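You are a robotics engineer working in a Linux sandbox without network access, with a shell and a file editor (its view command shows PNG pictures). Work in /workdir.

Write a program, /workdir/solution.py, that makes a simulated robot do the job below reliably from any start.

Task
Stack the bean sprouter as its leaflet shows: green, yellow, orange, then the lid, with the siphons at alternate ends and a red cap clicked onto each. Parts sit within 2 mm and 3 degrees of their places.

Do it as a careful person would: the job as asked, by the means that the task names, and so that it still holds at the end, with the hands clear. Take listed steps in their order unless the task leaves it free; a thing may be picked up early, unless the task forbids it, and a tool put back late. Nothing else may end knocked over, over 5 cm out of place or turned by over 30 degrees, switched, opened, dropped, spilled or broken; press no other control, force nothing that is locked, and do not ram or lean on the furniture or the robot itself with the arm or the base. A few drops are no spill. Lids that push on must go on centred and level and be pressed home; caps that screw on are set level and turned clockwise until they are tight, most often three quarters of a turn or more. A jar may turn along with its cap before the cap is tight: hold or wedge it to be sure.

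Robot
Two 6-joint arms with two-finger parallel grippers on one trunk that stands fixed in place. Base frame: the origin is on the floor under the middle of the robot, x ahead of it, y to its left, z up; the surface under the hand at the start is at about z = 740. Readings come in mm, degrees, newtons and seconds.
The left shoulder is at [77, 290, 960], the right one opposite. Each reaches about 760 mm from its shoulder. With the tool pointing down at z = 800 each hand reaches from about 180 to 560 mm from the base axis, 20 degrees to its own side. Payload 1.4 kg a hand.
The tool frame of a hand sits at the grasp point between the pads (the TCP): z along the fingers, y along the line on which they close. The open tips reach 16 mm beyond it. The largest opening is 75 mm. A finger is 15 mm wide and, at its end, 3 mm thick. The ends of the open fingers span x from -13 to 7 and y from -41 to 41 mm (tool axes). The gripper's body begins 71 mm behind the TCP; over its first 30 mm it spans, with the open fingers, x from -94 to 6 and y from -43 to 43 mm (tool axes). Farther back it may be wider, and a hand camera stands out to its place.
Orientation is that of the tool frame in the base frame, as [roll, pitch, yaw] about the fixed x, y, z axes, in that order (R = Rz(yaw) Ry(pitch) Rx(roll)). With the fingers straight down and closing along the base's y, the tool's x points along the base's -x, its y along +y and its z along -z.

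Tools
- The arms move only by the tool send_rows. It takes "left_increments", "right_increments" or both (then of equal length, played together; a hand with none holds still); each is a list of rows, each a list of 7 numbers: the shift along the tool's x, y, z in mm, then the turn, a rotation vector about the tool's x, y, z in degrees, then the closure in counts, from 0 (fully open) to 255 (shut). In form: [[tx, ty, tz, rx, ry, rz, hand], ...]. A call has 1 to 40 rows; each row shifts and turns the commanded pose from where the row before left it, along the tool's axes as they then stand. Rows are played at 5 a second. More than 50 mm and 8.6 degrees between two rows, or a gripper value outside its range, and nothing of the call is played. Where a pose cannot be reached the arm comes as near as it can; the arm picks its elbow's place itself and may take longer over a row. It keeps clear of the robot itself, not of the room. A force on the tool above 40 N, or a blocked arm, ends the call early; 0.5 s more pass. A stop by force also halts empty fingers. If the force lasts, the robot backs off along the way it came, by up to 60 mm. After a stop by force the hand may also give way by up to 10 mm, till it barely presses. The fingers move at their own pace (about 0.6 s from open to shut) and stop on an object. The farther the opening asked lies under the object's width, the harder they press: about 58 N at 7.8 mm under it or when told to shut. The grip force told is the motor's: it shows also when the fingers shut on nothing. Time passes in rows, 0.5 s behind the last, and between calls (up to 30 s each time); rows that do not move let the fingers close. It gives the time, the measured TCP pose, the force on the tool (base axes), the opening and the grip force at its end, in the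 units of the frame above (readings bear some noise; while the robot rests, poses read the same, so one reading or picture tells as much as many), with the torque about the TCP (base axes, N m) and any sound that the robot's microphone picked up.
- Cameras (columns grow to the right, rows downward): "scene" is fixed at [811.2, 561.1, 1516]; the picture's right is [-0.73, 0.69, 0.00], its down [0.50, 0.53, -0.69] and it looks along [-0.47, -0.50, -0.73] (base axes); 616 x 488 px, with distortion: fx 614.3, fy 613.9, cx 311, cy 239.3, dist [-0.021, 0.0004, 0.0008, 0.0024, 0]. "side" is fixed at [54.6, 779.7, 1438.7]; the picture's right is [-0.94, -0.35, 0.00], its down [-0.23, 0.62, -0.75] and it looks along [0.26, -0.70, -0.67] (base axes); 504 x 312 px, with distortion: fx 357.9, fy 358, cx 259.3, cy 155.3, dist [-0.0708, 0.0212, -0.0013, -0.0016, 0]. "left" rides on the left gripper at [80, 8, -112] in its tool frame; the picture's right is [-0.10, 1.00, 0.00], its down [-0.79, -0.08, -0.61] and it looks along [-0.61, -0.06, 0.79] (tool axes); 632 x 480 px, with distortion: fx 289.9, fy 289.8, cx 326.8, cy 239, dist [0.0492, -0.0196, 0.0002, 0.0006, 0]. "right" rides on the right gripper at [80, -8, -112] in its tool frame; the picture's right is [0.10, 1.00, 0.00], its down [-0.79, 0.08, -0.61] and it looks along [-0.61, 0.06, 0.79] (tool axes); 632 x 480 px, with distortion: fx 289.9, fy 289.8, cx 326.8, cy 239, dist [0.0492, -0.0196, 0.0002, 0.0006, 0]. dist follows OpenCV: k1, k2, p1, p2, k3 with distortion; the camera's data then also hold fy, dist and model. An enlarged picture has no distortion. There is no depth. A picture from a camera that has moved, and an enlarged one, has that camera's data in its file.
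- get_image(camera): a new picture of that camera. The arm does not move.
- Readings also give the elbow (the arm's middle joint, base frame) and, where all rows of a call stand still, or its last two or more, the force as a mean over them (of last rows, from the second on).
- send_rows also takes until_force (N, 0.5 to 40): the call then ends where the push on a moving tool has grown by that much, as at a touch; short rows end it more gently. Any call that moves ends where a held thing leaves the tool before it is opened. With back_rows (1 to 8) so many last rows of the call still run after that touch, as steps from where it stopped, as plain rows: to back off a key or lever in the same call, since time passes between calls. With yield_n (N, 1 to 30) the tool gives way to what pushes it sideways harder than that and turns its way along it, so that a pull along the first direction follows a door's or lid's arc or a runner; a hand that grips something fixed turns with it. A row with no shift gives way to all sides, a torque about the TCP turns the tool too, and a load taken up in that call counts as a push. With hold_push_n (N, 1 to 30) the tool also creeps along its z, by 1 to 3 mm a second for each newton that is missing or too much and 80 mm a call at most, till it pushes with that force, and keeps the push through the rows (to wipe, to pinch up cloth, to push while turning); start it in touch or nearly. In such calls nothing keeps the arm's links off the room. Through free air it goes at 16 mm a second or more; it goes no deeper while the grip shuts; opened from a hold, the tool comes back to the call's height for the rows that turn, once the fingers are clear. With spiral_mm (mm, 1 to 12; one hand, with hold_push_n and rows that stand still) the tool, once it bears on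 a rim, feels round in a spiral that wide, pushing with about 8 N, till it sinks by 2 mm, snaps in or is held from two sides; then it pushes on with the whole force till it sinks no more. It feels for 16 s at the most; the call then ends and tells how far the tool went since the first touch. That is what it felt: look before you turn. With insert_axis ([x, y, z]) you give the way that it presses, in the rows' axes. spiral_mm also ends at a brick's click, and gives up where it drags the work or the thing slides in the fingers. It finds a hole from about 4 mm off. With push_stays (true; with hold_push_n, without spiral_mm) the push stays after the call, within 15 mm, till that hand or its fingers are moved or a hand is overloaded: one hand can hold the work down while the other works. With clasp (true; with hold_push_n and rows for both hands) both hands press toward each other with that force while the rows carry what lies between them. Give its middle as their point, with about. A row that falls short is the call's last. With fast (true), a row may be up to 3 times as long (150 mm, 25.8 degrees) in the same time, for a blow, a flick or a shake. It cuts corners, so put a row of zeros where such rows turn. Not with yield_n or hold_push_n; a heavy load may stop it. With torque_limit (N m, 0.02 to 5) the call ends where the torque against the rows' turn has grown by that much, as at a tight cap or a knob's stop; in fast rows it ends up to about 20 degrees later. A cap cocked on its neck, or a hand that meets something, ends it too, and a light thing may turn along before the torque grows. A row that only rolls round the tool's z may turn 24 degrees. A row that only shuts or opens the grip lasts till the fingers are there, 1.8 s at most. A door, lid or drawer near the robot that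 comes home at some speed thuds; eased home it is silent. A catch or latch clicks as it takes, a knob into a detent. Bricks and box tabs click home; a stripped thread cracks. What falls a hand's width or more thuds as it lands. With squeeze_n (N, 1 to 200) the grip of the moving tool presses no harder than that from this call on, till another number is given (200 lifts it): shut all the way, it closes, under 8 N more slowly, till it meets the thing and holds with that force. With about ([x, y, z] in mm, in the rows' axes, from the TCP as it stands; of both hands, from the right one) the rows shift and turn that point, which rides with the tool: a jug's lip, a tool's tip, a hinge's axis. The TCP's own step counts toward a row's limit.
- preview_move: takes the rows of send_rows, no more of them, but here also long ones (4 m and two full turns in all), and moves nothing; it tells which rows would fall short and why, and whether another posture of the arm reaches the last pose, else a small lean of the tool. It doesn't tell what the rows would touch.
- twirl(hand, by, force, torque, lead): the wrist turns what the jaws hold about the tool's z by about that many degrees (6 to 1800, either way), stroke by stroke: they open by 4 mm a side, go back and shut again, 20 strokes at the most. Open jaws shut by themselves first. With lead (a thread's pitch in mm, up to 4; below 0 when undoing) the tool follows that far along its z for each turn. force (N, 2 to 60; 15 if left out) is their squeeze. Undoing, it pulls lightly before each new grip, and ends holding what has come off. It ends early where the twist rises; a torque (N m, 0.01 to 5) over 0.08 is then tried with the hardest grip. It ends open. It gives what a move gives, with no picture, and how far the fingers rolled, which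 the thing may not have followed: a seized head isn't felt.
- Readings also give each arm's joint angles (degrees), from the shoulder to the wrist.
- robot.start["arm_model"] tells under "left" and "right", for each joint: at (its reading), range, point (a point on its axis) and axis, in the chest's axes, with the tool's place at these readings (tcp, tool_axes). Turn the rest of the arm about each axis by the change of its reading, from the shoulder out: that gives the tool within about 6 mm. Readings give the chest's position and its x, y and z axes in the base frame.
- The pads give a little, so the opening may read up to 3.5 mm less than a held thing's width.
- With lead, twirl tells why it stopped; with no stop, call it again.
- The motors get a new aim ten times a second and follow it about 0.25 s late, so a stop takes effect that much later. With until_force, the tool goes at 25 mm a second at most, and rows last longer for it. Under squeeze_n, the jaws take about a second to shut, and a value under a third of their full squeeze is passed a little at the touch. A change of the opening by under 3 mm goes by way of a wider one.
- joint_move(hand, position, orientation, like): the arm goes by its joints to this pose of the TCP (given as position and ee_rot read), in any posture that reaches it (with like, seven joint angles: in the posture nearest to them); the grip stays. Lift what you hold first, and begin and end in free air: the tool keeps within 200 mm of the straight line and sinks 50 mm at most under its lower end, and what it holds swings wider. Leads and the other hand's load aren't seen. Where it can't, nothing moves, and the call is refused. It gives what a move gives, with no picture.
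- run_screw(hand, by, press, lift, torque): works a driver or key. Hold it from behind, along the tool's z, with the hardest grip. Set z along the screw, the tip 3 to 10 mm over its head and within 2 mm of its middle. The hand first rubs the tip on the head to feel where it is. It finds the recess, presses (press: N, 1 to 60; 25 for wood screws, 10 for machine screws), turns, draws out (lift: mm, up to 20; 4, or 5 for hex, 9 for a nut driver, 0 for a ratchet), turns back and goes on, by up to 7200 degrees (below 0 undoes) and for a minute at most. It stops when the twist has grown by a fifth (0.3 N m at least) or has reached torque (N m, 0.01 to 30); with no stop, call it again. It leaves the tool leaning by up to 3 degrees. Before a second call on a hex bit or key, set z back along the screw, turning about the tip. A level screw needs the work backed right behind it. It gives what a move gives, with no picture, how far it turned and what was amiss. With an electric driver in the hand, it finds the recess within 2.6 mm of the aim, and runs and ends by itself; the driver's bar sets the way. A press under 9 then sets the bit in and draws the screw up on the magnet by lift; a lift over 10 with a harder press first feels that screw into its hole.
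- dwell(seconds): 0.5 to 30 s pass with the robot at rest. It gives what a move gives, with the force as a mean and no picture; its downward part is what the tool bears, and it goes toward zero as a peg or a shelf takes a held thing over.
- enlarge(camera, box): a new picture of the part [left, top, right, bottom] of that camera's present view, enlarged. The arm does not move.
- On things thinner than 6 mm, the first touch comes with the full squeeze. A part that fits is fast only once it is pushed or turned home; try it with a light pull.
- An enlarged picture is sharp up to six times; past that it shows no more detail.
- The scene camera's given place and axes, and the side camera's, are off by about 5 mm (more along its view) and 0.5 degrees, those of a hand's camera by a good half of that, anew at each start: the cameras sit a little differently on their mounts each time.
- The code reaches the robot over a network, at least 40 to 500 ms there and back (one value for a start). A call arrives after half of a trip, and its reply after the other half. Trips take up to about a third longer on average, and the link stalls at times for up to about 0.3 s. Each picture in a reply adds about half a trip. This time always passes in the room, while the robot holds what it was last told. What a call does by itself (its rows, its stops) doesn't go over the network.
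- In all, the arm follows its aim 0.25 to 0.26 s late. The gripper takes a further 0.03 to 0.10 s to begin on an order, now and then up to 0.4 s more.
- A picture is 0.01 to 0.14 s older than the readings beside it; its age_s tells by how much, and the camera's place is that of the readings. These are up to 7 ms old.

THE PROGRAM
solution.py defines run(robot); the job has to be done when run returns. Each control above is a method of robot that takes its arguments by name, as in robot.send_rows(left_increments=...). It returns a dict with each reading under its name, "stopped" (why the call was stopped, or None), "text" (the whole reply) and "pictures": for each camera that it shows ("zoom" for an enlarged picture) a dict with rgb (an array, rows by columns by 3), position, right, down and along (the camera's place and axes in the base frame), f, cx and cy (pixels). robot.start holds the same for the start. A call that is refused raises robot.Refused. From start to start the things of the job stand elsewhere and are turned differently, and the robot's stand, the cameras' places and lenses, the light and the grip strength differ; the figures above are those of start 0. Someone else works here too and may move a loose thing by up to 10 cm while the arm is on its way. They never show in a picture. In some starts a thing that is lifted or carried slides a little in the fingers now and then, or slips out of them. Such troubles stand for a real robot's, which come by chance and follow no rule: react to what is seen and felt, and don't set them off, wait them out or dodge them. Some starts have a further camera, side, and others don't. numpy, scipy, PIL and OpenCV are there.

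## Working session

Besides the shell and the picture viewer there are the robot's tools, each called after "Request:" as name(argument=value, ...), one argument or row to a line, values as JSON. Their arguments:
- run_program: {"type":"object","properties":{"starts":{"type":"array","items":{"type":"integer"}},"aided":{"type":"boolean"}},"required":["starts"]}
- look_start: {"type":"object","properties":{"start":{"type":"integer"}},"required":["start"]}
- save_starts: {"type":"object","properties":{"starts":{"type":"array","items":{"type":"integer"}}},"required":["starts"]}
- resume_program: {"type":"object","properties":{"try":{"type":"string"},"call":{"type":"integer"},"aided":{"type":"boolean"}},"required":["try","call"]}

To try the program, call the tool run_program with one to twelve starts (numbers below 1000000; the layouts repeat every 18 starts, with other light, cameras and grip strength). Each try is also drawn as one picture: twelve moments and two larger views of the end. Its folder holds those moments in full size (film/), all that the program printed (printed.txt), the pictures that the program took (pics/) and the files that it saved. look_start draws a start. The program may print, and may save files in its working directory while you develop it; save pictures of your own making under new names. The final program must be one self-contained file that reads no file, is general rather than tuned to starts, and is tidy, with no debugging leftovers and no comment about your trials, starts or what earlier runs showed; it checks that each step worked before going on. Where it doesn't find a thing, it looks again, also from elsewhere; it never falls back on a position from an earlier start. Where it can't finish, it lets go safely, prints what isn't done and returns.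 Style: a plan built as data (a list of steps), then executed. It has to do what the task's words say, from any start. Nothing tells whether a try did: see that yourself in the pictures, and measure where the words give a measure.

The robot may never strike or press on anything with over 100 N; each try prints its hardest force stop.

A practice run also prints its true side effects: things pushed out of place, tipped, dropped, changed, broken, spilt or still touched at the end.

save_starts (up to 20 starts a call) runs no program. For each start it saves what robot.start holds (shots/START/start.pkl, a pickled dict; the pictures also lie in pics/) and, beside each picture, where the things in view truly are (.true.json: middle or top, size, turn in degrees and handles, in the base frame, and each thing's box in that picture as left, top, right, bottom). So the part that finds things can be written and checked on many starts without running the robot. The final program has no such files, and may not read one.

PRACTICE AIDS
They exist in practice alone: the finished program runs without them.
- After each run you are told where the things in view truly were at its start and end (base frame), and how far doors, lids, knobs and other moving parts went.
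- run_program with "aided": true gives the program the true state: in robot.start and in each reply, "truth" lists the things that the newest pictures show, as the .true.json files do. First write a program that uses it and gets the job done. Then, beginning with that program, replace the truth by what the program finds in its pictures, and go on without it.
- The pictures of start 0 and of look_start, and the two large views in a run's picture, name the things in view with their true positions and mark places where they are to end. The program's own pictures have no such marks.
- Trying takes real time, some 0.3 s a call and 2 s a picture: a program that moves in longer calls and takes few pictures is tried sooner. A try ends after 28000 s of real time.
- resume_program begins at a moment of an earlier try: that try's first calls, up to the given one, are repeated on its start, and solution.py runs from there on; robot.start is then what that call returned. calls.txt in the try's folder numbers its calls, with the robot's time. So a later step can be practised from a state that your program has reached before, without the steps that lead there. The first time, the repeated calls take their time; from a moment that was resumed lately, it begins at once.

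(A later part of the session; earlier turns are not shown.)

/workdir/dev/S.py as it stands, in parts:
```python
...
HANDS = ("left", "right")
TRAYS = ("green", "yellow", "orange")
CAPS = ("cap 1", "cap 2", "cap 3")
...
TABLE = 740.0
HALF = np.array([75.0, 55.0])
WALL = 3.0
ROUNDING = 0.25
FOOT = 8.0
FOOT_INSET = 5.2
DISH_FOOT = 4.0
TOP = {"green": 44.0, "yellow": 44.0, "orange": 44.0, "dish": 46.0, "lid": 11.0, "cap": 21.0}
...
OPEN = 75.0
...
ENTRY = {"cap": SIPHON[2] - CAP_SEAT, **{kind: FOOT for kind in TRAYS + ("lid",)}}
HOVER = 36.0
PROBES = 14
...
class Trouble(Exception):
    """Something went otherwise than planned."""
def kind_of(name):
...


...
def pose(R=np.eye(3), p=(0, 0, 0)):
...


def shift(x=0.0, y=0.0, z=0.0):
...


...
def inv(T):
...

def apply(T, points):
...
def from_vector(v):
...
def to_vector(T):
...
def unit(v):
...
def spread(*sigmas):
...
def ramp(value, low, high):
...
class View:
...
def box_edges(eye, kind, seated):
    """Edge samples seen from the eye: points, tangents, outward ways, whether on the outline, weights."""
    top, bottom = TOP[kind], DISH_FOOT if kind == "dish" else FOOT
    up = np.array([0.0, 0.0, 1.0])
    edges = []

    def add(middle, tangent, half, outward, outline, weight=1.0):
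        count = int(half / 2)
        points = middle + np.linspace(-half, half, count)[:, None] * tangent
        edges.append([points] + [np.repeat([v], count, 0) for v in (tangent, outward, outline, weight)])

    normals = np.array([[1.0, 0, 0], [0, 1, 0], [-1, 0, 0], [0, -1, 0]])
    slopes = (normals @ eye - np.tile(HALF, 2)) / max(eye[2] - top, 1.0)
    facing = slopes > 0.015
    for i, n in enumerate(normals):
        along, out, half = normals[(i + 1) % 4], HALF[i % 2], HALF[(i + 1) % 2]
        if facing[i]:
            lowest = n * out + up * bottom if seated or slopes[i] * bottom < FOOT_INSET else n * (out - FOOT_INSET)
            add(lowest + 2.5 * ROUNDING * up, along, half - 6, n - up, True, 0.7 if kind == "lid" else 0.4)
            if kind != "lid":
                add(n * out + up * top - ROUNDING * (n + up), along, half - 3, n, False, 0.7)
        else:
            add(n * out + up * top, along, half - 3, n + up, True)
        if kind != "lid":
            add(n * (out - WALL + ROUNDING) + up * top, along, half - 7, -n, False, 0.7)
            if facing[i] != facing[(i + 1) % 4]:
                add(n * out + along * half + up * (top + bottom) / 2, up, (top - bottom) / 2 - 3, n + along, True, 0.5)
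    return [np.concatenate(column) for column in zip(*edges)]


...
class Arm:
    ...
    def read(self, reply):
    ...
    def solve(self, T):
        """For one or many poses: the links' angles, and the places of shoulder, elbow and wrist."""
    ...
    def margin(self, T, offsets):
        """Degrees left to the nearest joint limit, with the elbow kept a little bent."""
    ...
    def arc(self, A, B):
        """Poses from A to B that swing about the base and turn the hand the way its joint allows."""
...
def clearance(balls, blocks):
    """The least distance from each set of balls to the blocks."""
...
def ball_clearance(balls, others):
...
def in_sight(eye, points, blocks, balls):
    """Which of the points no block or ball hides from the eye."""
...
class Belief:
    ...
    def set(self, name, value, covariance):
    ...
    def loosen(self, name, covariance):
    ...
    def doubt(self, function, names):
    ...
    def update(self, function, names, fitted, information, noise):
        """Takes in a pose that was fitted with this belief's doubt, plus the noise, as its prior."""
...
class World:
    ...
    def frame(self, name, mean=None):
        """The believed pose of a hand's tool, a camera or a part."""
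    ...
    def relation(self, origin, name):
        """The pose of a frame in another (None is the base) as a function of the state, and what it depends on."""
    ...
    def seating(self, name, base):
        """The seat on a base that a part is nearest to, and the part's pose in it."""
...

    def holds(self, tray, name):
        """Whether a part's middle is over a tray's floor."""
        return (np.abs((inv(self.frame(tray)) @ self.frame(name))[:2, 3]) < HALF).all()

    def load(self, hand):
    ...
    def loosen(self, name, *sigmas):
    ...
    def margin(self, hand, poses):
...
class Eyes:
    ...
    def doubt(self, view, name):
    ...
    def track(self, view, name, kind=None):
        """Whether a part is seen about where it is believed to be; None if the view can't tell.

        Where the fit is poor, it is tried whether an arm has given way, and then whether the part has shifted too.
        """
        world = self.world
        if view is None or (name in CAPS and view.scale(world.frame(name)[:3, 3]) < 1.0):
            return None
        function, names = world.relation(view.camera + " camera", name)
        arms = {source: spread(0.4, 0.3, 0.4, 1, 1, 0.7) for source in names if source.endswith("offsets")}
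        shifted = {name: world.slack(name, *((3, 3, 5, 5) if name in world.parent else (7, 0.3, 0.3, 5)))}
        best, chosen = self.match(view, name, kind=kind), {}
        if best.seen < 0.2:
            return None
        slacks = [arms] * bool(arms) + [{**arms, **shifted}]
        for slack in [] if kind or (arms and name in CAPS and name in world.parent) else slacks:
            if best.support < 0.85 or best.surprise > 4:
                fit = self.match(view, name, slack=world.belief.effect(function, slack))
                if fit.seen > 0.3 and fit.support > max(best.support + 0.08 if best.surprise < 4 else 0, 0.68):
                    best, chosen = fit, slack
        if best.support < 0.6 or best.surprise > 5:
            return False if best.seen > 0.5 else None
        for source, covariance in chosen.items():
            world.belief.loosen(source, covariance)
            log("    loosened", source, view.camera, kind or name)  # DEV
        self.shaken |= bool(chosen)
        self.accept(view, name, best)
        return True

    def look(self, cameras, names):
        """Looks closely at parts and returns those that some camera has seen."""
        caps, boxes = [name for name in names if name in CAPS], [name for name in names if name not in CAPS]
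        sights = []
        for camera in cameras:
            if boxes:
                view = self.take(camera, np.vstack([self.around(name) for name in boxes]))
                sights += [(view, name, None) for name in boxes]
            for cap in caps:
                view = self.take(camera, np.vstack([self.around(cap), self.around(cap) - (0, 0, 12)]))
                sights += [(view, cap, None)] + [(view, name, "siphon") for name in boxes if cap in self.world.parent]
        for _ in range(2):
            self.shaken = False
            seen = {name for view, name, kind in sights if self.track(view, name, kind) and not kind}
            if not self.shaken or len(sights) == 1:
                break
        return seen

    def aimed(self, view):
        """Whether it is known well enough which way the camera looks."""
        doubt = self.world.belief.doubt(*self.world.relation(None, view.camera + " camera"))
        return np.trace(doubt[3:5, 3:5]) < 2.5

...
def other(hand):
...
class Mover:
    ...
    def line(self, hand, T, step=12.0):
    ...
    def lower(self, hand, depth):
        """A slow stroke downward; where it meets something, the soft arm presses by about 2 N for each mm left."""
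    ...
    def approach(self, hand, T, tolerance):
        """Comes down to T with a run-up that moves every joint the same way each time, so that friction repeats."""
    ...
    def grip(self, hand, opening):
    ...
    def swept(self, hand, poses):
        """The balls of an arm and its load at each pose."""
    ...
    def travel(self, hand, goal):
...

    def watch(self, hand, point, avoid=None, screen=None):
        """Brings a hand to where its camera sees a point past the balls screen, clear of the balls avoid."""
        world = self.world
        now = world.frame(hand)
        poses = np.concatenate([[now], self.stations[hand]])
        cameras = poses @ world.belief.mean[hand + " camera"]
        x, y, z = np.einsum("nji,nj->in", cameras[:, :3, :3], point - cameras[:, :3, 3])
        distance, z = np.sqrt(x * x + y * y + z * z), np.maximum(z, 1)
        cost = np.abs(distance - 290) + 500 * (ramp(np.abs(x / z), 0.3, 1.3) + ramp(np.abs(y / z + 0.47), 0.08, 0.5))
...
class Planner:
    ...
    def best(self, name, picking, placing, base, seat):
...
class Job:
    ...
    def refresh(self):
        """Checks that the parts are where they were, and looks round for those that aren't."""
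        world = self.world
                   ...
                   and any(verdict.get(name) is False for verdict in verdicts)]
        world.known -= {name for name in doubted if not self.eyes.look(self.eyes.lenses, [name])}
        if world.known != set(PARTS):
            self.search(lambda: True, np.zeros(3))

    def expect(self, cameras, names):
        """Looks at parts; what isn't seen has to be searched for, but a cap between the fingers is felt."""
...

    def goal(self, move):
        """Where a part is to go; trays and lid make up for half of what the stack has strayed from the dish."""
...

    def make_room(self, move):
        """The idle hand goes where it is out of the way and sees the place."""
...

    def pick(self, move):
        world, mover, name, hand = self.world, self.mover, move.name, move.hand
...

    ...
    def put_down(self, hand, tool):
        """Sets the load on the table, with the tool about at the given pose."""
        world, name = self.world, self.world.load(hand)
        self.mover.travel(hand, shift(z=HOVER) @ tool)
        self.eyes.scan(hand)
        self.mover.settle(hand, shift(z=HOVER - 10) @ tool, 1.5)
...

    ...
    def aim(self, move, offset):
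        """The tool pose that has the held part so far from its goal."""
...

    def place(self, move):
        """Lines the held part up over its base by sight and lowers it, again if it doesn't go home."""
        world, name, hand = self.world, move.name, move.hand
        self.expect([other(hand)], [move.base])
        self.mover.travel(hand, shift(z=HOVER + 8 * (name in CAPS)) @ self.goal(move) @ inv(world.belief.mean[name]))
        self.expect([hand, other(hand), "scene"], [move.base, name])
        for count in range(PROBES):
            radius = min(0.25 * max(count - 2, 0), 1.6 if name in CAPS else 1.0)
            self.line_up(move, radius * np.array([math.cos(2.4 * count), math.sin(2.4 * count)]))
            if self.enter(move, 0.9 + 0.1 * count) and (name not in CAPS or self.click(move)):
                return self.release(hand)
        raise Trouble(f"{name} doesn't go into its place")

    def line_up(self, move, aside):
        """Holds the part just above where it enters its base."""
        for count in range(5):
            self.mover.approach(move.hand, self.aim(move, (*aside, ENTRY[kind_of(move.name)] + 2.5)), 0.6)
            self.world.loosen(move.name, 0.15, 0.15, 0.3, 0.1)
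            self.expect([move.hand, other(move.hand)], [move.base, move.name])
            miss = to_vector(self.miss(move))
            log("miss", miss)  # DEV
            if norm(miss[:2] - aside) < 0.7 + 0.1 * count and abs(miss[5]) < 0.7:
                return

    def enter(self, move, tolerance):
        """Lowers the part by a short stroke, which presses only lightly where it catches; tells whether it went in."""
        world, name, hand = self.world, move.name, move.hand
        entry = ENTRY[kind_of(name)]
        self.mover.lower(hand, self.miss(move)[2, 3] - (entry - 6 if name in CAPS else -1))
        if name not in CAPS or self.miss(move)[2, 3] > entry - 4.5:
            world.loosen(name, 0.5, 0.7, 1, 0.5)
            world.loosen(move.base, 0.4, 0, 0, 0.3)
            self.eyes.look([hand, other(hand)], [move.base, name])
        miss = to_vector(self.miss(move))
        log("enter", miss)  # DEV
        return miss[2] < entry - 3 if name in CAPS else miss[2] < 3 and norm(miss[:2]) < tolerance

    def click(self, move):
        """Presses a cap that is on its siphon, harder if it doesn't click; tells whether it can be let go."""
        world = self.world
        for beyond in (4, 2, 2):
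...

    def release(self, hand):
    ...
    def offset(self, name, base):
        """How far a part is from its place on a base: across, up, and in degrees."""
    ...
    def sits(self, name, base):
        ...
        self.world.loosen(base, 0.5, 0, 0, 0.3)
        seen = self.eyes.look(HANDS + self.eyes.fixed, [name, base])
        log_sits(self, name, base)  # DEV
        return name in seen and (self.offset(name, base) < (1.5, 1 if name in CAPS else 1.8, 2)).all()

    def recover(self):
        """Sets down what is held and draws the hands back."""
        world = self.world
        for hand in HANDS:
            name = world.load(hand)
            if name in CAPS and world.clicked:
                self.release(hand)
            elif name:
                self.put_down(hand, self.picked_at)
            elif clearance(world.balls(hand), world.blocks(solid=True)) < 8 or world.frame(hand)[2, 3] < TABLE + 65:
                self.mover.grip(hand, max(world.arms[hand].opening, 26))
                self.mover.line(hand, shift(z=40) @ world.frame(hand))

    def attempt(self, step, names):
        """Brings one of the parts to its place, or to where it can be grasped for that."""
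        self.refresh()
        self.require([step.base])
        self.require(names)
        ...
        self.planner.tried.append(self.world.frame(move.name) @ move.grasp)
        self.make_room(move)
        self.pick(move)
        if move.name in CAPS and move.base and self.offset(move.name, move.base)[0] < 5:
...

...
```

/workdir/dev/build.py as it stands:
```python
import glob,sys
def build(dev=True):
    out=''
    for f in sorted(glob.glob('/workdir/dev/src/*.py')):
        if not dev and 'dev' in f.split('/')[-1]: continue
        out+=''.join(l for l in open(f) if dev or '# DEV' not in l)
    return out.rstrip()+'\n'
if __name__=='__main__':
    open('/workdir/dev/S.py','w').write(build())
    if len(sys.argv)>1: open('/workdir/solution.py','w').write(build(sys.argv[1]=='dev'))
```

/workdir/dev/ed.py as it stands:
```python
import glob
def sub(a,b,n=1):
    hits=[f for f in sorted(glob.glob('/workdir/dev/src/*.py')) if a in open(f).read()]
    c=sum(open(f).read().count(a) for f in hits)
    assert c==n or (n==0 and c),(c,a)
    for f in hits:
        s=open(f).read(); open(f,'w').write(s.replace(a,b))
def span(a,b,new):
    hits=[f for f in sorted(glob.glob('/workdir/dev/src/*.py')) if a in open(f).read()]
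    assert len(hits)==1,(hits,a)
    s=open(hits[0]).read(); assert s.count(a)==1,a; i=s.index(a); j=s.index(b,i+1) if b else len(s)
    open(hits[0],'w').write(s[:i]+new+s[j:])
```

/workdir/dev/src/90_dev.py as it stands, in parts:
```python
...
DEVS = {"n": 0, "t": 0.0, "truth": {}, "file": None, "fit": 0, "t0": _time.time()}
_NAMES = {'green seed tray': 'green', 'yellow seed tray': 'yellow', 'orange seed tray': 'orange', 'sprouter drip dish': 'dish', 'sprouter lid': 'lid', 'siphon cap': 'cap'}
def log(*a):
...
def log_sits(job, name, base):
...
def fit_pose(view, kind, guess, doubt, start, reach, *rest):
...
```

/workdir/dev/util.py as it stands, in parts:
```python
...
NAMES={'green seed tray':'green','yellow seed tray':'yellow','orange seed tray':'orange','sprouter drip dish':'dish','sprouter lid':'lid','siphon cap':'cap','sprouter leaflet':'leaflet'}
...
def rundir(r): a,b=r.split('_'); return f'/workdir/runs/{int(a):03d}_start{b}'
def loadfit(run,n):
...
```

View /workdir/pics/a.png

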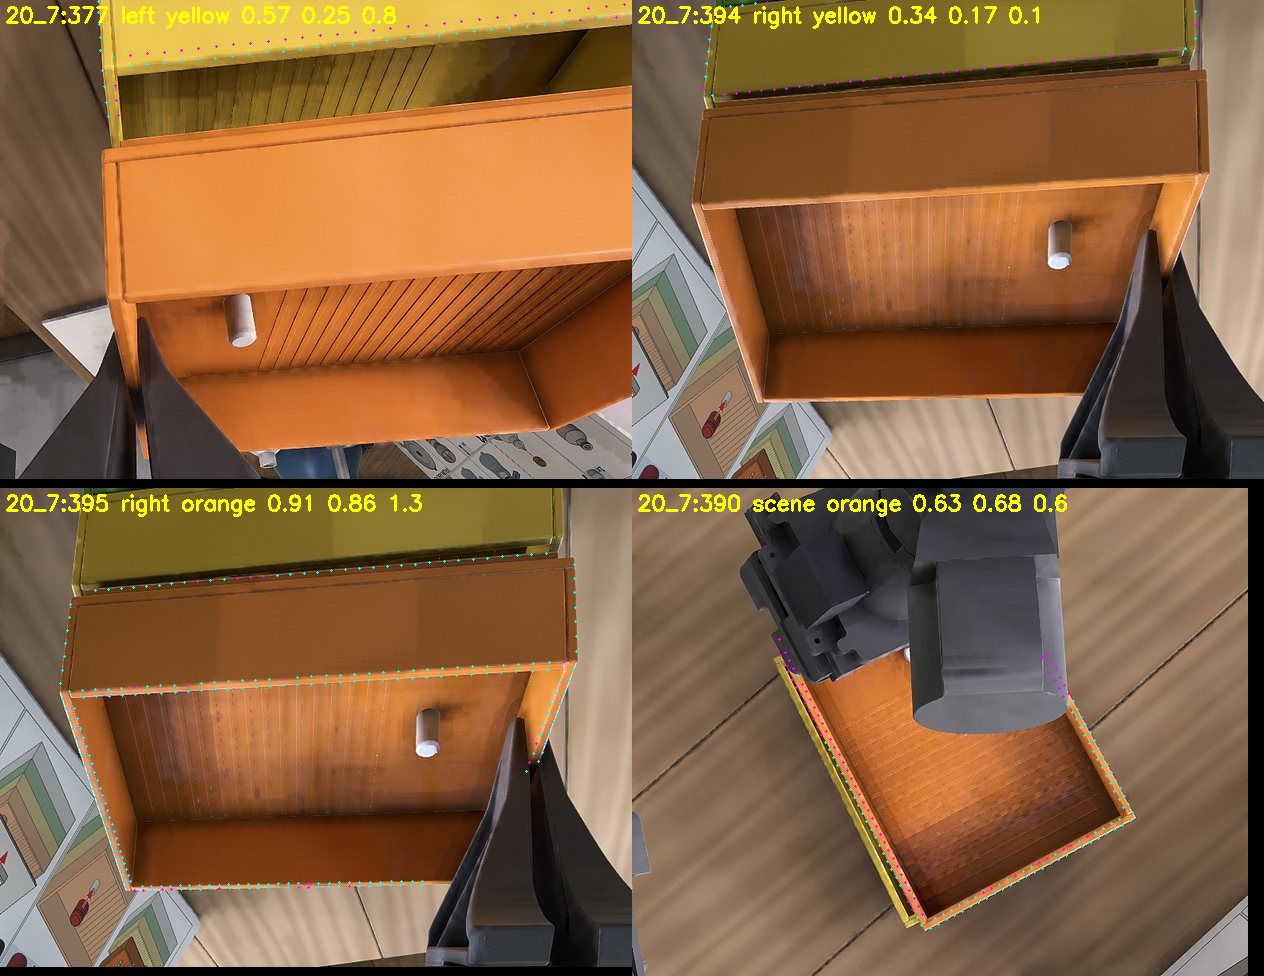

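```bash
cd /workdir/dev && python3 - <<'EOF'
from ed import *
sub('''            lowest = n * out + up * bottom if seated or slopes[i] * bottom < FOOT_INSET else n * (out - FOOT_INSET)
            add(lowest + 2.5 * ROUNDING * up, along, half - 6, n - up, True, 0.7 if kind == "lid" else 0.4)
''','''            foot_shows = not seated and slopes[i] * bottom > FOOT_INSET + 1
            if foot_shows:
                add(n * (out - FOOT_INSET) + 2.5 * ROUNDING * up, along, half - 6, n - up, True, 0.4)
            if kind == "lid" or not foot_shows:
                add(n * out + (bottom + 2.5 * ROUNDING) * up, along, half - 6, n - up, not foot_shows, 0.5)
''')
# verdicts
span('    def look(self, cameras, names):','        caps, boxes =','''    def look(self, cameras, names):
        """Looks closely at parts; for each, whether some camera saw it, or None if none could tell."""
''')
span('''            seen = {name for view, name, kind in sights''','    def aimed','''            verdicts = [(kind or name, self.track(view, name, kind)) for view, name, kind in sights]
            if not self.shaken or len(sights) == 1:
                break
        return {name: next((seen for seen in (True, False) if (name, seen) in verdicts), None) for name in names}

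''')
sub('''        if best.seen < 0.2:
            return None''','''        if best.seen < 0.14:
            return None''')
sub('''if not self.eyes.look(self.eyes.lenses, [name])}''','''if not self.eyes.look(self.eyes.lenses, [name])[name]}''')
span('    def expect(self','    def goal','''    def expect(self, cameras, names, hidden=()):
        """Looks at parts; what isn't seen has to be searched for, but a cap between the fingers is felt."""
        first = self.eyes.look(cameras, names)
        lost = [name for name in names if not (first[name] or name in CAPS and name in self.world.parent)]
        second = self.eyes.look([camera for camera in self.eyes.lenses if camera not in cameras], lost)
        for name in lost:
            if not second[name] and (name not in hidden or False in (first[name], second[name])):
                self.world.known -= {name} - set(self.world.parent)
                raise Trouble(f"{name} not seen where expected")

''')
span('    def make_room','    def pick(','''    def make_room(self, hand, stops, point):
        """The idle hand goes where it sees a point and is out of the way of a hand that visits the stops."""
        arm, hovers = self.world.arms[hand], [shift(z=60) @ T for T in stops]
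        way = [T for A, B in zip([self.world.frame(hand)] + hovers, hovers) for T in arm.arc(A, B)]
        self.mover.watch(other(hand), point, way + stops)

''')
sub('''        self.make_room(move)
''','''        self.make_room(move.hand, [self.planner.tried[-1], self.goal(move) @ move.grasp], self.goal(move)[:3, 3])
''')
span('    def watch(self','\n\n\n# ---' if False else None,'''    def watch(self, hand, point, way=()):
        """Brings a hand to where its camera sees a point, clear of the other's way and from another side than its end."""
        world, partner = self.world, other(hand)
        now = world.frame(hand)
        poses = np.concatenate([[now], self.stations[hand]])
        cameras = poses @ world.belief.mean[hand + " camera"]
        rays = point - cameras[:, :3, 3]
        x, y, z = np.einsum("nji,nj->in", cameras[:, :3, :3], rays)
        framing = ramp(np.abs(np.arctan2(x, z)), 0.3, 1.0) + ramp(np.abs(np.arctan2(y, z) + 0.32), 0.06, 0.45)
        cost = np.abs(norm(rays, axis=1) - 290) + 500 * framing + 200 * ramp(-unit(rays)[:, 2], 0.7, 0.3)
        cost[1:] += 40 + 0.08 * norm(poses[1:, :3, 3] - now[:3, 3], axis=1) + 1e4 * (world.margin(hand, poses[1:]) < 6)
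        others = world.arms[partner].balls([world.frame(partner), *way], OPEN)
        if way:
            view = unit(point - (way[-1] @ world.belief.mean[partner + " camera"])[:3, 3])
            cost += 150 * ramp(unit(rays) @ view, 0.55, 1)
        blocks = world.blocks(solid=True)
        probes = point + np.array([(0, 0, 0), (50, 0, 0), (-50, 0, 0), (0, 50, 0), (0, -50, 0)])
        choices = []
        for i in np.argsort(cost)[:np.sum(cost < (1e4 if way else 450))]:
            balls = self.swept(hand, poses[i:i + 1])
            if ball_clearance(balls, others)[0] > 60 and clearance(balls, blocks)[0] > 30:
                choices.append((cost[i] + 250 * (1 - in_sight(cameras[i, :3, 3], probes, [], others[-1]).mean()), i))
            if len(choices) == 40:
                break
        for _, i in sorted(choices)[:8]:
            try:
                log("watch", hand, round(_), "dist", round(norm(rays[i])), "elev", round(-unit(rays[i])[2], 2), "frame", round(framing[i], 2))  # DEV
                return None if i == 0 else self.travel(hand, poses[i])
            except Trouble:
                continue
        raise Trouble(f"no place for the {hand} hand to watch from")
''')
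sub('''        self.mover.travel(hand, shift(z=HOVER) @ tool)
''','''        self.make_room(hand, [tool], tool[:3, 3])
        self.mover.travel(hand, shift(z=HOVER) @ tool)
''')
span('    def place(self','    def click(','''    def place(self, move):
        """Lines the held part up over its base by sight and lowers it, again if it doesn't go home."""
        world, name, hand = self.world, move.name, move.hand
        self.expect([other(hand)], [move.base])
        tool = self.goal(move) @ inv(world.belief.mean[name])
        self.mover.travel(hand, shift(z=HOVER + 8 * (name in CAPS)) @ tool)
        middle = (self.goal(move) + world.frame(move.base))[:3, 3] / 2 + (0, 0, 25)
        self.make_room(hand, [tool], middle)
        self.expect([hand, other(hand), "scene"], [move.base, name])
        drift = np.zeros(2)
        for count in range(PROBES):
            radius = min(0.25 * max(count - 2, 0), 1.6 if name in CAPS else 0.7)
            start = self.line_up(move, radius * np.array([math.cos(2.4 * count), math.sin(2.4 * count)]) - drift)
            if not self.enter(move):
                continue
            end = self.miss(move)[:2, 3]
            if self.click(move) if name in CAPS else norm(end) < 0.8 + 0.1 * count:
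                return self.release(hand)
            drift = np.clip(0.5 * (drift + end - start), -1, 1)
        raise Trouble(f"{name} doesn't go into its place")

    def line_up(self, move, aside):
        """Holds the part just above where it enters its base; returns how far beside its goal it is."""
        for count in range(5):
            self.mover.approach(move.hand, self.aim(move, (*aside, ENTRY[kind_of(move.name)] + 3.5)), 0.6)
            self.world.loosen(move.name, 0.15, 0.15, 0.3, 0.1)
            self.expect([move.hand, other(move.hand)], [move.base, move.name], hidden=[move.base])
            miss = to_vector(self.miss(move))
            log("miss", miss, _truths(self, move))  # DEV
            if norm(miss[:2] - aside) < 0.7 + 0.1 * count and abs(miss[5]) < 0.7:
                break
        return miss[:2]

    def enter(self, move):
        """Lowers the part by a short stroke, which presses only lightly where it catches; tells whether it went in."""
        world, name, hand = self.world, move.name, move.hand
        entry = ENTRY[kind_of(name)]
        self.mover.lower(hand, self.miss(move)[2, 3] - (entry - 6 if name in CAPS else -1.5))
        if name not in CAPS or self.miss(move)[2, 3] > entry - 4.5:
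            world.loosen(name, 0.5, 0.7, 1, 0.5)
            world.loosen(move.base, 0.4, 0, 0, 0.3)
            self.eyes.look([hand, other(hand)], [move.base, name])
        inside = self.miss(move)[2, 3] < (entry - 3 if name in CAPS else 3)
        log("enter", to_vector(self.miss(move)), _truths(self, move))  # DEV
        if inside and name not in CAPS:
            world.rest(name, move.base, 0.7)
        return inside

''')
sub('''        seen = self.eyes.look(HANDS + self.eyes.fixed, [name, base])
        log_sits(self, name, base)  # DEV
        return name in seen and (self.offset(name, base) < (1.5, 1 if name in CAPS else 1.8, 2)).all()
''','''        seen = self.eyes.look(HANDS + self.eyes.fixed, [name, base])[name]
        log_sits(self, name, base)  # DEV
        if not seen or (self.offset(name, base) > (4, 1 if name in CAPS else 2.5, 2)).any():
            return False
        self.world.rest(name, base, 0.1)
        log_sits(self, name, base)  # DEV
        return self.offset(name, base)[0] < 1.5
''')
sub('''    def holds(self''','''    def rest(self, name, base, sigma):
        """Takes in that a part lies flat on its base, to within sigma (mm and degrees)."""
        relation, (seat, miss) = self.relation(base, name), self.seating(name, base)
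        information, noise = spread(0, 0, 1, 1, 1, 0) / sigma ** 2, 1e-4 * np.eye(6)
        prior = np.linalg.inv(self.belief.doubt(*relation) + noise)
        step = np.linalg.solve(information + prior, -information @ to_vector(miss))
        self.belief.update(*relation, seat @ miss @ from_vector(step), information, noise)

    def holds(self''')
span('    def recover(self','    def attempt','''    def recover(self):
        """Draws the hands back from what they are close to, and sets down what they hold."""
        world = self.world
        for hand in HANDS:
            name = world.load(hand)
            if name in CAPS and world.clicked:
                self.release(hand)
                continue
            balls = self.mover.swept(hand, [world.frame(hand)])[0]
            if clearance(balls, world.blocks([name], solid=True)) < 8 or balls[:, 2].min() < TABLE + 40:
                if not name:
                    self.mover.grip(hand, max(world.arms[hand].opening, 26))
                self.mover.line(hand, shift(z=HOVER) @ world.frame(hand))
            if name:
                self.put_down(hand, self.picked_at)

''')
open('src/90_dev.py','a').write('''

def _truths(job, m):
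    def err(name):
        kind, T = kind_of(name), job.world.frame(name)
        c = apply(T, (0, 0, (32 if kind == 'lid' else TOP[kind]) / 2))
        es = [c - t['centre'] for t in DEVS["truth"] or [] if _NAMES.get(t['name']) == kind]
        return min(es, key=norm) if es else np.full(3, np.nan)
    return f"relerr {err(m.name) - err(m.base)}"
''')
EOF
sed -i 's/|leaflet|loosened/|leaflet|loosened|watch/' sm; cd ..; python3 dev/build.py dev; cd dev; python3 - <<'EOF'
from util import *
for r,ns in (('20_3',(566,570,574,577,583,592,606,611)),):
  for n in ns:
    v,args,f0,tr=loadfit(r,n)
    a=list(args); a[2]=spread(4,4,4,.5,.5,.5); a[4]=10
    f=fit_pose(v,*a); print(n,v.camera,round(f.support,2), apply(f.pose,(0,0,16))-[t for t in tr if 'lid' in t['name']][0]['centre'])
EOF
```

```text
566 right 0.95 [ 8.67 -3.8   2.12]
570 scene 0.91 [6.84 3.51 4.16]
574 right 0.76 [8.96 3.23 2.3 ]
577 scene 0.93 [7.03 3.18 4.03]
583 right 0.98 [ 8.39 -5.64  1.21]
592 right 0.9 [9.29 0.9  3.31]
606 right 0.83 [9.46 1.4  3.23]
611 right 0.96 [ 9.38 -0.46  3.1 ]
```

```bash
cd /workdir/dev; cat > cal3.py <<'EOF'
from util import *
import S, collections, re
acc=collections.defaultdict(list)
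for r in sys.argv[1:]:
    rows=[(int(m[1]),m[2],m[3]) for m in re.finditer(r'fit#(\d+) (\w+) (green|yellow|orange|lid|dish) sup (0\.[89]\d|1.00) seen (0\.[789]\d|1.00) sur \S+ sc ([1-9])',open(rundir(r)+'/log.txt').read())]
    cnt=collections.Counter(); rng=np.random.default_rng(0)
    for i in rng.permutation(len(rows)):
        n,cam,kind=rows[i]; key=(kind,'hand' if cam in HANDS else 'fixed')
        if cnt[key]>=(8 if kind=='lid' else 4): continue
        v,args,f0,tr=loadfit(r,n)
        if norm(v.pose[:3,3]-f0.pose[:3,3])<200: continue
        a=list(args); a[1]=a[3]=f0.pose; a[2]=spread(20,20,20,.3,.3,1); a[4]=1
        f=fit_pose(v,*a)
        if f.support<.8: continue
        cnt[key]+=1
        t=[t for t in tr if NAMES.get(t['name'])==kind]
        if not t: continue
        c=apply(f.pose,(0,0,(32 if kind=='lid' else TOP[kind])/2))
        acc[key].append(100*(c[2]-t[0]['centre'][2])/(v.pose[2,3]-c[2]))
for k in sorted(acc): print(k,len(acc[k]),'%.2f +- %.2f %% too large'%(np.median(acc[k]),np.std(acc[k])))
EOF
python3 cal3.py 20_1 20_2 20_3 20_4 20_5 20_7
```

```text
('dish', 'fixed') 4 0.16 +- 0.05 % too large
('dish', 'hand') 13 1.67 +- 1.13 % too large
('green', 'fixed') 17 0.04 +- 0.44 % too large
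('green', 'hand') 24 -0.01 +- 0.65 % too large
('lid', 'fixed') 11 0.29 +- 0.29 % too large
('lid', 'hand') 32 0.80 +- 0.46 % too large
('orange', 'fixed') 21 0.04 +- 0.13 % too large
('orange', 'hand') 22 0.20 +- 0.42 % too large
('yellow', 'fixed') 18 0.16 +- 0.18 % too large
('yellow', 'hand') 24 0.17 +- 1.08 % too large
```

```bash
cd /workdir/dev; python3 - <<'EOF'
from ed import *
sub('''        along, out, half = normals[(i + 1) % 4], HALF[i % 2], HALF[(i + 1) % 2]
''','''        along, out, half = normals[(i + 1) % 4], HALF[i % 2] + glow, HALF[(i + 1) % 2] + glow
''')
sub('''    top, bottom = TOP[kind], DISH_FOOT if kind == "dish" else FOOT
''','''    top, bottom = TOP[kind], DISH_FOOT if kind == "dish" else FOOT
    glow = 0.0 if kind in TRAYS else WHITE_GLOW
''')
sub('add(n * (out - WALL + ROUNDING) + up * top','add(n * (out - WALL + ROUNDING - glow) + up * top')
sub('ROUNDING = 0.25\n','ROUNDING = 0.25\nWHITE_GLOW = 0.35\n')
EOF
python3 build.py; python3 cal3.py 20_1 20_2 20_3 20_4 20_5 20_7 | grep -E "dish|lid"; for r in 20_1 20_3 20_4 20_5; do ./lg $r 25 45 rows | grep -E "right dish" | head -1 | cut -c1-70; done
```

```text
('dish', 'fixed') 3 -0.26 +- 0.04 % too large
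('dish', 'hand') 10 0.76 +- 1.02 % too large
('lid', 'fixed') 11 -0.22 +- 0.27 % too large
('lid', 'hand') 34 0.26 +- 0.45 % too large
38 fit#83 right dish sup 0.90 seen 0.97 sur 1.3 sc 2.7 d [-2.6 -4.2 3.
38 fit#96 right dish sup 0.89 seen 0.95 sur 1.1 sc 2.7 d [1.1 0.6 -0.5
30 fit#91 right dish sup 0.86 seen 0.98 sur 2.3 sc 0.9 d [-2.5 0.4 0.9
34 fit#77 right dish sup 0.81 seen 1.00 sur 1.3 sc 2.4 d [-2.2 -5 3.7 
```

```bash
cd /workdir; python3 dev/build.py dev
```

```text
(no output)
```

Request:
run_program(
  starts=[3,7,8,9,10,11],
  aided=true,
)

```text
start 3: the program ran to its end; ended at 331 s after 333 calls; force stops 0; side effects: none; picture: runs/022_start3/film.png
truly, at the start (base frame, mm): sprouter drip dish middle [431.0, 76.0, 763.0], turned 92.0 degrees; green seed tray middle [273.0, 393.0, 762.0], turned 43.0 degrees; yellow seed tray middle [443.0, -117.0, 762.0], turned 73.0 degrees; orange seed tray middle [520.0, 419.0, 762.0], turned -157.0 degrees; sprouter lid middle [296.0, -115.0, 756.0], turned -89.0 degrees; siphon cap middle [272.0, 204.0, 750.0], turned 0.0 degrees; siphon cap middle [241.0, 164.0, 750.0], turned -29.0 degrees; siphon cap middle [304.0, 18.0, 750.0], turned 106.0 degrees; cone disc middle [354.0, -325.0, 771.0], turned -90.0 degrees; cone disc middle [264.0, -325.0, 771.0], turned -90.0 degrees; red sealing ring middle [454.0, -320.0, 761.0], turned -90.0 degrees; cone disc middle [354.0, -420.0, 771.0], turned -90.0 degrees; cone disc middle [264.0, -420.0, 771.0], turned -90.0 degrees; drying board middle [364.0, -420.0, 760.0], turned -90.0 degrees; sprouter leaflet middle [671.0, 80.0, 873.0], turned -85.0 degrees; drum hood middle [454.0, -420.0, 777.0], turned -90.0 degrees
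truly, at the end (base frame, mm): sprouter drip dish middle [431.0, 76.0, 763.0], turned 92.0 degrees; green seed tray middle [431.0, 76.0, 800.0], turned -89.0 degrees; yellow seed tray middle [432.0, 75.0, 836.0], turned 91.0 degrees; orange seed tray middle [432.0, 75.0, 872.0], turned -88.0 degrees; sprouter lid middle [433.0, 74.0, 902.0], turned -88.0 degrees; siphon cap middle [431.0, 117.0, 837.0], turned -89.0 degrees; siphon cap middle [432.0, 34.0, 801.0], turned 107.0 degrees; siphon cap middle [433.0, 33.0, 873.0], turned -74.0 degrees; sprouter leaflet middle [671.0, 80.0, 873.0], turned -85.0 degrees; cone disc middle [354.0, -325.0, 771.0], turned -90.0 degrees; red sealing ring middle [454.0, -320.0, 761.0], turned -90.0 degrees; cone disc middle [264.0, -325.0, 771.0], turned -90.0 degrees; drum hood middle [454.0, -420.0, 777.0], turned -90.0 degrees
The sprouter is stacked.

start 7: the program ran to its end; ended at 683 s after 566 calls; force stops 0; side effects: none; picture: runs/022_start7/film.png
truly, at the start (base frame, mm): sprouter drip dish middle [504.0, -66.0, 763.0], turned -14.0 degrees; green seed tray middle [375.0, 230.0, 762.0], turned -95.0 degrees; yellow seed tray middle [580.0, -237.0, 762.0], turned -9.0 degrees; orange seed tray middle [535.0, 211.0, 762.0], turned -88.0 degrees; sprouter lid middle [353.0, -317.0, 756.0], turned 91.0 degrees; siphon cap middle [336.0, 70.0, 750.0], turned -157.0 degrees; siphon cap middle [340.0, 24.0, 750.0], turned -123.0 degrees; siphon cap middle [358.0, -150.0, 750.0], turned 54.0 degrees; cone disc middle [364.0, -475.0, 771.0], turned -90.0 degrees; cone disc middle [454.0, -475.0, 771.0], turned -90.0 degrees; cone disc middle [364.0, -570.0, 771.0], turned -90.0 degrees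; red sealing ring middle [554.0, -470.0, 761.0], turned -90.0 degrees; cone disc middle [454.0, -570.0, 771.0], turned -90.0 degrees; drying board middle [464.0, -570.0, 760.0], turned -90.0 degrees
truly, at the end (base frame, mm): sprouter drip dish middle [504.0, -66.0, 763.0], turned -14.0 degrees; green seed tray middle [505.0, -67.0, 800.0], turned 166.0 degrees; yellow seed tray middle [505.0, -67.0, 836.0], turned -15.0 degrees; orange seed tray middle [505.0, -67.0, 872.0], turned 165.0 degrees; sprouter lid middle [505.0, -66.0, 902.0], turned 165.0 degrees; siphon cap middle [465.0, -56.0, 873.0], turned 174.0 degrees; siphon cap middle [546.0, -77.0, 837.0], turned -153.0 degrees; siphon cap middle [464.0, -56.0, 801.0], turned -5.0 degrees; sprouter leaflet middle [777.0, 44.0, 873.0], turned -89.0 degrees; cone disc middle [454.0, -475.0, 771.0], turned -90.0 degrees; cone disc middle [364.0, -475.0, 771.0], turned -90.0 degrees; red sealing ring middle [554.0, -470.0, 761.0], turned -90.0 degrees
green onto dish: green not seen where expected
The sprouter is stacked.

start 8: the program crashed; ended at 1056 s after 644 calls; force stops 0; side effects: none; picture: runs/022_start8/film.png
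truly, at the start (base frame, mm): sprouter drip dish middle [449.0, 173.0, 763.0], turned -104.0 degrees; green seed tray middle [214.0, 423.0, 762.0], turned 79.0 degrees; yellow seed tray middle [435.0, -130.0, 762.0], turned -147.0 degrees; orange seed tray middle [414.0, 382.0, 762.0], turned 32.0 degrees; sprouter lid middle [230.0, -25.0, 756.0], turned 100.0 degrees; siphon cap middle [238.0, 224.0, 750.0], turned -39.0 degrees; siphon cap middle [233.0, 124.0, 750.0], turned 172.0 degrees; siphon cap middle [227.0, 179.0, 750.0], turned -49.0 degrees; cone disc middle [304.0, -325.0, 771.0], turned -90.0 degrees; red sealing ring middle [404.0, -320.0, 761.0], turned -90.0 degrees; cone disc middle [214.0, -325.0, 771.0], turned -90.0 degrees; cone disc middle [304.0, -420.0, 771.0], turned -90.0 degrees; sprouter leaflet middle [648.0, 178.0, 873.0], turned -89.0 degrees; drum hood middle [404.0, -420.0, 777.0], turned -90.0 degrees; drying board middle [314.0, -420.0, 760.0], turned -90.0 degrees; cone disc middle [214.0, -420.0, 771.0], turned -90.0 degrees
truly, at the end (base frame, mm): sprouter drip dish middle [439.0, 175.0, 763.0], turned -107.0 degrees; green seed tray middle [438.0, 175.0, 800.0], turned 73.0 degrees; yellow seed tray middle [438.0, 174.0, 836.0], turned -107.0 degrees; orange seed tray middle [438.0, 174.0, 872.0], turned 73.0 degrees; sprouter lid middle [230.0, -25.0, 756.0], turned 100.0 degrees; siphon cap middle [451.0, 215.0, 801.0], turned -10.0 degrees; siphon cap middle [233.0, 124.0, 750.0], turned 172.0 degrees; siphon cap middle [426.0, 134.0, 837.0], turned 100.0 degrees; sprouter leaflet middle [648.0, 178.0, 873.0], turned -89.0 degrees; red sealing ring middle [404.0, -320.0, 761.0], turned -90.0 degrees; cone disc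 middle [304.0, -325.0, 771.0], turned -90.0 degrees; cone disc middle [214.0, -325.0, 771.0], turned -90.0 degrees; drum hood middle [404.0, -420.0, 777.0], turned -90.0 degrees
Traceback (most recent call last):
  File "solution.py", line 1734, in run
    job.perform(remaining[0])
    ~~~~~~~~~~~^^^^^^^^^^^^^^
  File "solution.py", line 1705, in perform
    if self.sits(name, step.base):
       ~~~~~~~~~^^^^^^^^^^^^^^^^^
  File "solution.py", line 1651, in sits
    seen = self.eyes.look(HANDS + self.eyes.fixed, [name, base])[name]
           ~~~~~~~~~~~~~~^^^^^^^^^^^^^^^^^^^^^^^^^^^^^^^^^^^^^^^
  File "solution.py", line 995, in look
    view = self.take(camera, np.vstack([self.around(name) for name in boxes]))
  File "solution.py", line 919, in take
    reply = self.robot.enlarge(camera=camera, box=[int(value) for value in (*corner, *(corner + size))])
  File "solution.py", line 1776, in call
    raise RuntimeError("dev abort")
RuntimeError: dev abort

start 9: the program ran to its end; ended at 674 s after 449 calls; force stops 0; side effects: none; picture: runs/022_start9/film.png
truly, at the start (base frame, mm): sprouter drip dish middle [410.0, 157.0, 763.0], turned -43.0 degrees; green seed tray middle [325.0, 363.0, 762.0], turned 102.0 degrees; yellow seed tray middle [448.0, -45.0, 762.0], turned -95.0 degrees; orange seed tray middle [495.0, 403.0, 762.0], turned 89.0 degrees; sprouter lid middle [300.0, -81.0, 756.0], turned 96.0 degrees; siphon cap middle [209.0, 350.0, 750.0], turned 172.0 degrees; siphon cap middle [281.0, 218.0, 750.0], turned 142.0 degrees; siphon cap middle [240.0, 151.0, 750.0], turned 91.0 degrees; cone disc middle [264.0, -275.0, 771.0], turned -90.0 degrees; cone disc middle [354.0, -275.0, 771.0], turned -90.0 degrees; red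 sealing ring middle [454.0, -270.0, 761.0], turned -90.0 degrees; cone disc middle [264.0, -370.0, 771.0], turned -90.0 degrees; cone disc middle [354.0, -370.0, 771.0], turned -90.0 degrees; drying board middle [364.0, -370.0, 760.0], turned -90.0 degrees; drum hood middle [454.0, -370.0, 777.0], turned -90.0 degrees; sprouter leaflet middle [687.0, 169.0, 873.0], turned -91.0 degrees
truly, at the end (base frame, mm): sprouter drip dish middle [405.0, 159.0, 763.0], turned -49.0 degrees; green seed tray middle [405.0, 160.0, 800.0], turned 131.0 degrees; yellow seed tray middle [405.0, 161.0, 836.0], turned -49.0 degrees; orange seed tray middle [405.0, 161.0, 872.0], turned 131.0 degrees; sprouter lid middle [405.0, 160.0, 902.0], turned 131.0 degrees; siphon cap middle [377.0, 192.0, 873.0], turned -11.0 degrees; siphon cap middle [433.0, 129.0, 837.0], turned 137.0 degrees; siphon cap middle [377.0, 191.0, 801.0], turned 132.0 degrees; sprouter leaflet middle [687.0, 169.0, 873.0], turned -91.0 degrees; cone disc middle [354.0, -275.0, 771.0], turned -90.0 degrees; cone disc middle [264.0, -275.0, 771.0], turned -90.0 degrees; red sealing ring middle [454.0, -270.0, 761.0], turned -90.0 degrees
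The sprouter is stacked.

start 10: the program crashed; ended at 414 s after 434 calls; force stops 0; side effects: sp cap1 is still touched; picture: runs/022_start10/film.png
truly, at the start (base frame, mm): sprouter drip dish middle [427.0, 63.0, 763.0], turned 180.0 degrees; green seed tray middle [334.0, 262.0, 762.0], turned 79.0 degrees; yellow seed tray middle [525.0, -178.0, 762.0], turned -71.0 degrees; orange seed tray middle [529.0, 297.0, 762.0], turned -156.0 degrees; sprouter lid middle [327.0, -147.0, 756.0], turned -66.0 degrees; siphon cap middle [453.0, 156.0, 750.0], turned -48.0 degrees; siphon cap middle [313.0, 33.0, 750.0], turned -14.0 degrees; siphon cap middle [256.0, -1.0, 750.0], turned 45.0 degrees; cone disc middle [314.0, -375.0, 771.0], turned -90.0 degrees; cone disc middle [404.0, -375.0, 771.0], turned -90.0 degrees; red sealing ring middle [504.0, -370.0, 761.0], turned -90.0 degrees; cone disc middle [314.0, -470.0, 771.0], turned -90.0 degrees; cone disc middle [404.0, -470.0, 771.0], turned -90.0 degrees; drying board middle [414.0, -470.0, 760.0], turned -90.0 degrees; drum hood middle [504.0, -470.0, 777.0], turned -90.0 degrees
truly, at the end (base frame, mm): sprouter drip dish middle [428.0, 64.0, 763.0], turned -180.0 degrees; green seed tray middle [429.0, 65.0, 800.0], turned -180.0 degrees; yellow seed tray middle [430.0, 66.0, 836.0], turned 0.0 degrees; orange seed tray middle [529.0, 297.0, 762.0], turned -156.0 degrees; sprouter lid middle [327.0, -147.0, 756.0], turned -66.0 degrees; siphon cap middle [453.0, 156.0, 750.0], turned -48.0 degrees; siphon cap middle [472.0, 67.0, 850.0], turned 53.0 degrees; siphon cap middle [387.0, 65.0, 801.0], turned 75.0 degrees; sprouter leaflet middle [761.0, 72.0, 873.0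], turned -83.0 degrees; cone disc middle [404.0, -375.0, 771.0], turned -90.0 degrees; cone disc middle [314.0, -375.0, 771.0], turned -90.0 degrees; red sealing ring middle [504.0, -370.0, 761.0], turned -90.0 degrees; cone disc middle [404.0, -470.0, 771.0], turned -90.0 degrees; cone disc middle [314.0, -470.0, 771.0], turned -90.0 degrees; drum hood middle [504.0, -470.0, 777.0], turned -90.0 degrees; drying board middle [414.0, -470.0, 760.0], turned -90.0 degrees
cap onto yellow: cap 2 not seen where expected
cap onto yellow: cap 3 has left the fingers
Traceback (most recent call last):
  File "solution.py", line 1734, in run
    job.perform(remaining[0])
    ~~~~~~~~~~~^^^^^^^^^^^^^^
  File "solution.py", line 1707, in perform
    self.attempt(step, names)
    ~~~~~~~~~~~~^^^^^^^^^^^^^
  File "solution.py", line 1695, in attempt
    self.place(move)
    ~~~~~~~~~~^^^^^^
  File "solution.py", line 1582, in place
    start = self.line_up(move, radius * np.array([math.cos(2.4 * count), math.sin(2.4 * count)]) - drift)
  File "solution.py", line 1596, in line_up
    self.expect([move.hand, other(move.hand)], [move.base, move.name], hidden=[move.base])
    ~~~~~~~~~~~^^^^^^^^^^^^^^^^^^^^^^^^^^^^^^^^^^^^^^^^^^^^^^^^^^^^^^^^^^^^^^^^^^^^^^^^^^^
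  File "solution.py", line 1482, in expect
    first = self.eyes.look(cameras, names)
  File "solution.py", line 998, in look
    view = self.take(camera, np.vstack([self.around(cap), self.around(cap) - (0, 0, 12)]))
  File "solution.py", line 919, in take
    reply = self.robot.enlarge(camera=camera, box=[int(value) for value in (*corner, *(corner + size))])
  File "solution.py", line 1776, in call
    raise RuntimeError("dev abort")
RuntimeError: dev abort

start 11: the program crashed; ended at 1013 s after 716 calls; force stops 0; side effects: none; picture: runs/022_start11/film.png
truly, at the start (base frame, mm): sprouter drip dish middle [549.0, 211.0, 763.0], turned 63.0 degrees; green seed tray middle [419.0, 474.0, 762.0], turned 15.0 degrees; yellow seed tray middle [614.0, -81.0, 762.0], turned -161.0 degrees; orange seed tray middle [661.0, 430.0, 762.0], turned -179.0 degrees; sprouter lid middle [423.0, -85.0, 756.0], turned -118.0 degrees; siphon cap middle [395.0, 242.0, 750.0], turned 94.0 degrees; siphon cap middle [469.0, 69.0, 750.0], turned -60.0 degrees; siphon cap middle [430.0, 164.0, 750.0], turned -159.0 degrees; cone disc middle [414.0, -275.0, 771.0], turned -90.0 degrees; cone disc middle [504.0, -275.0, 771.0], turned -90.0 degrees; cone disc middle [414.0, -370.0, 771.0], turned -90.0 degrees; cone disc middle [504.0, -370.0, 771.0], turned -90.0 degrees; red sealing ring middle [604.0, -270.0, 761.0], turned -90.0 degrees
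truly, at the end (base frame, mm): sprouter drip dish middle [550.0, 211.0, 763.0], turned 64.0 degrees; green seed tray middle [551.0, 211.0, 800.0], turned 64.0 degrees; yellow seed tray middle [551.0, 210.0, 836.0], turned -116.0 degrees; orange seed tray middle [400.0, 349.0, 762.0], turned 121.0 degrees; sprouter lid middle [423.0, -85.0, 756.0], turned -118.0 degrees; siphon cap middle [464.0, 230.0, 750.0], turned 88.0 degrees; siphon cap middle [533.0, 173.0, 837.0], turned 151.0 degrees
cap onto green: cap 2 not seen where expected
orange onto yellow: orange doesn't go into its place
Traceback (most recent call last):
  File "solution.py", line 1734, in run
    job.perform(remaining[0])
    ~~~~~~~~~~~^^^^^^^^^^^^^^
  File "solution.py", line 1707, in perform
    self.attempt(step, names)
    ~~~~~~~~~~~~^^^^^^^^^^^^^
  File "solution.py", line 1677, in attempt
    self.refresh()
    ~~~~~~~~~~~~^^
  File "solution.py", line 1473, in refresh
    verdicts = [self.eyes.scan(camera) for camera in HANDS + ("scene",)]
                ~~~~~~~~~~~~~~^^^^^^^^
  File "solution.py", line 1014, in scan
    world, view, verdicts = self.world, self.take(camera), {}
                                        ~~~~~~~~~^^^^^^^^
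  File "solution.py", line 915, in take
    reply = self.robot.get_image(camera=camera)
  File "solution.py", line 1776, in call
    raise RuntimeError("dev abort")
RuntimeError: dev abort
```

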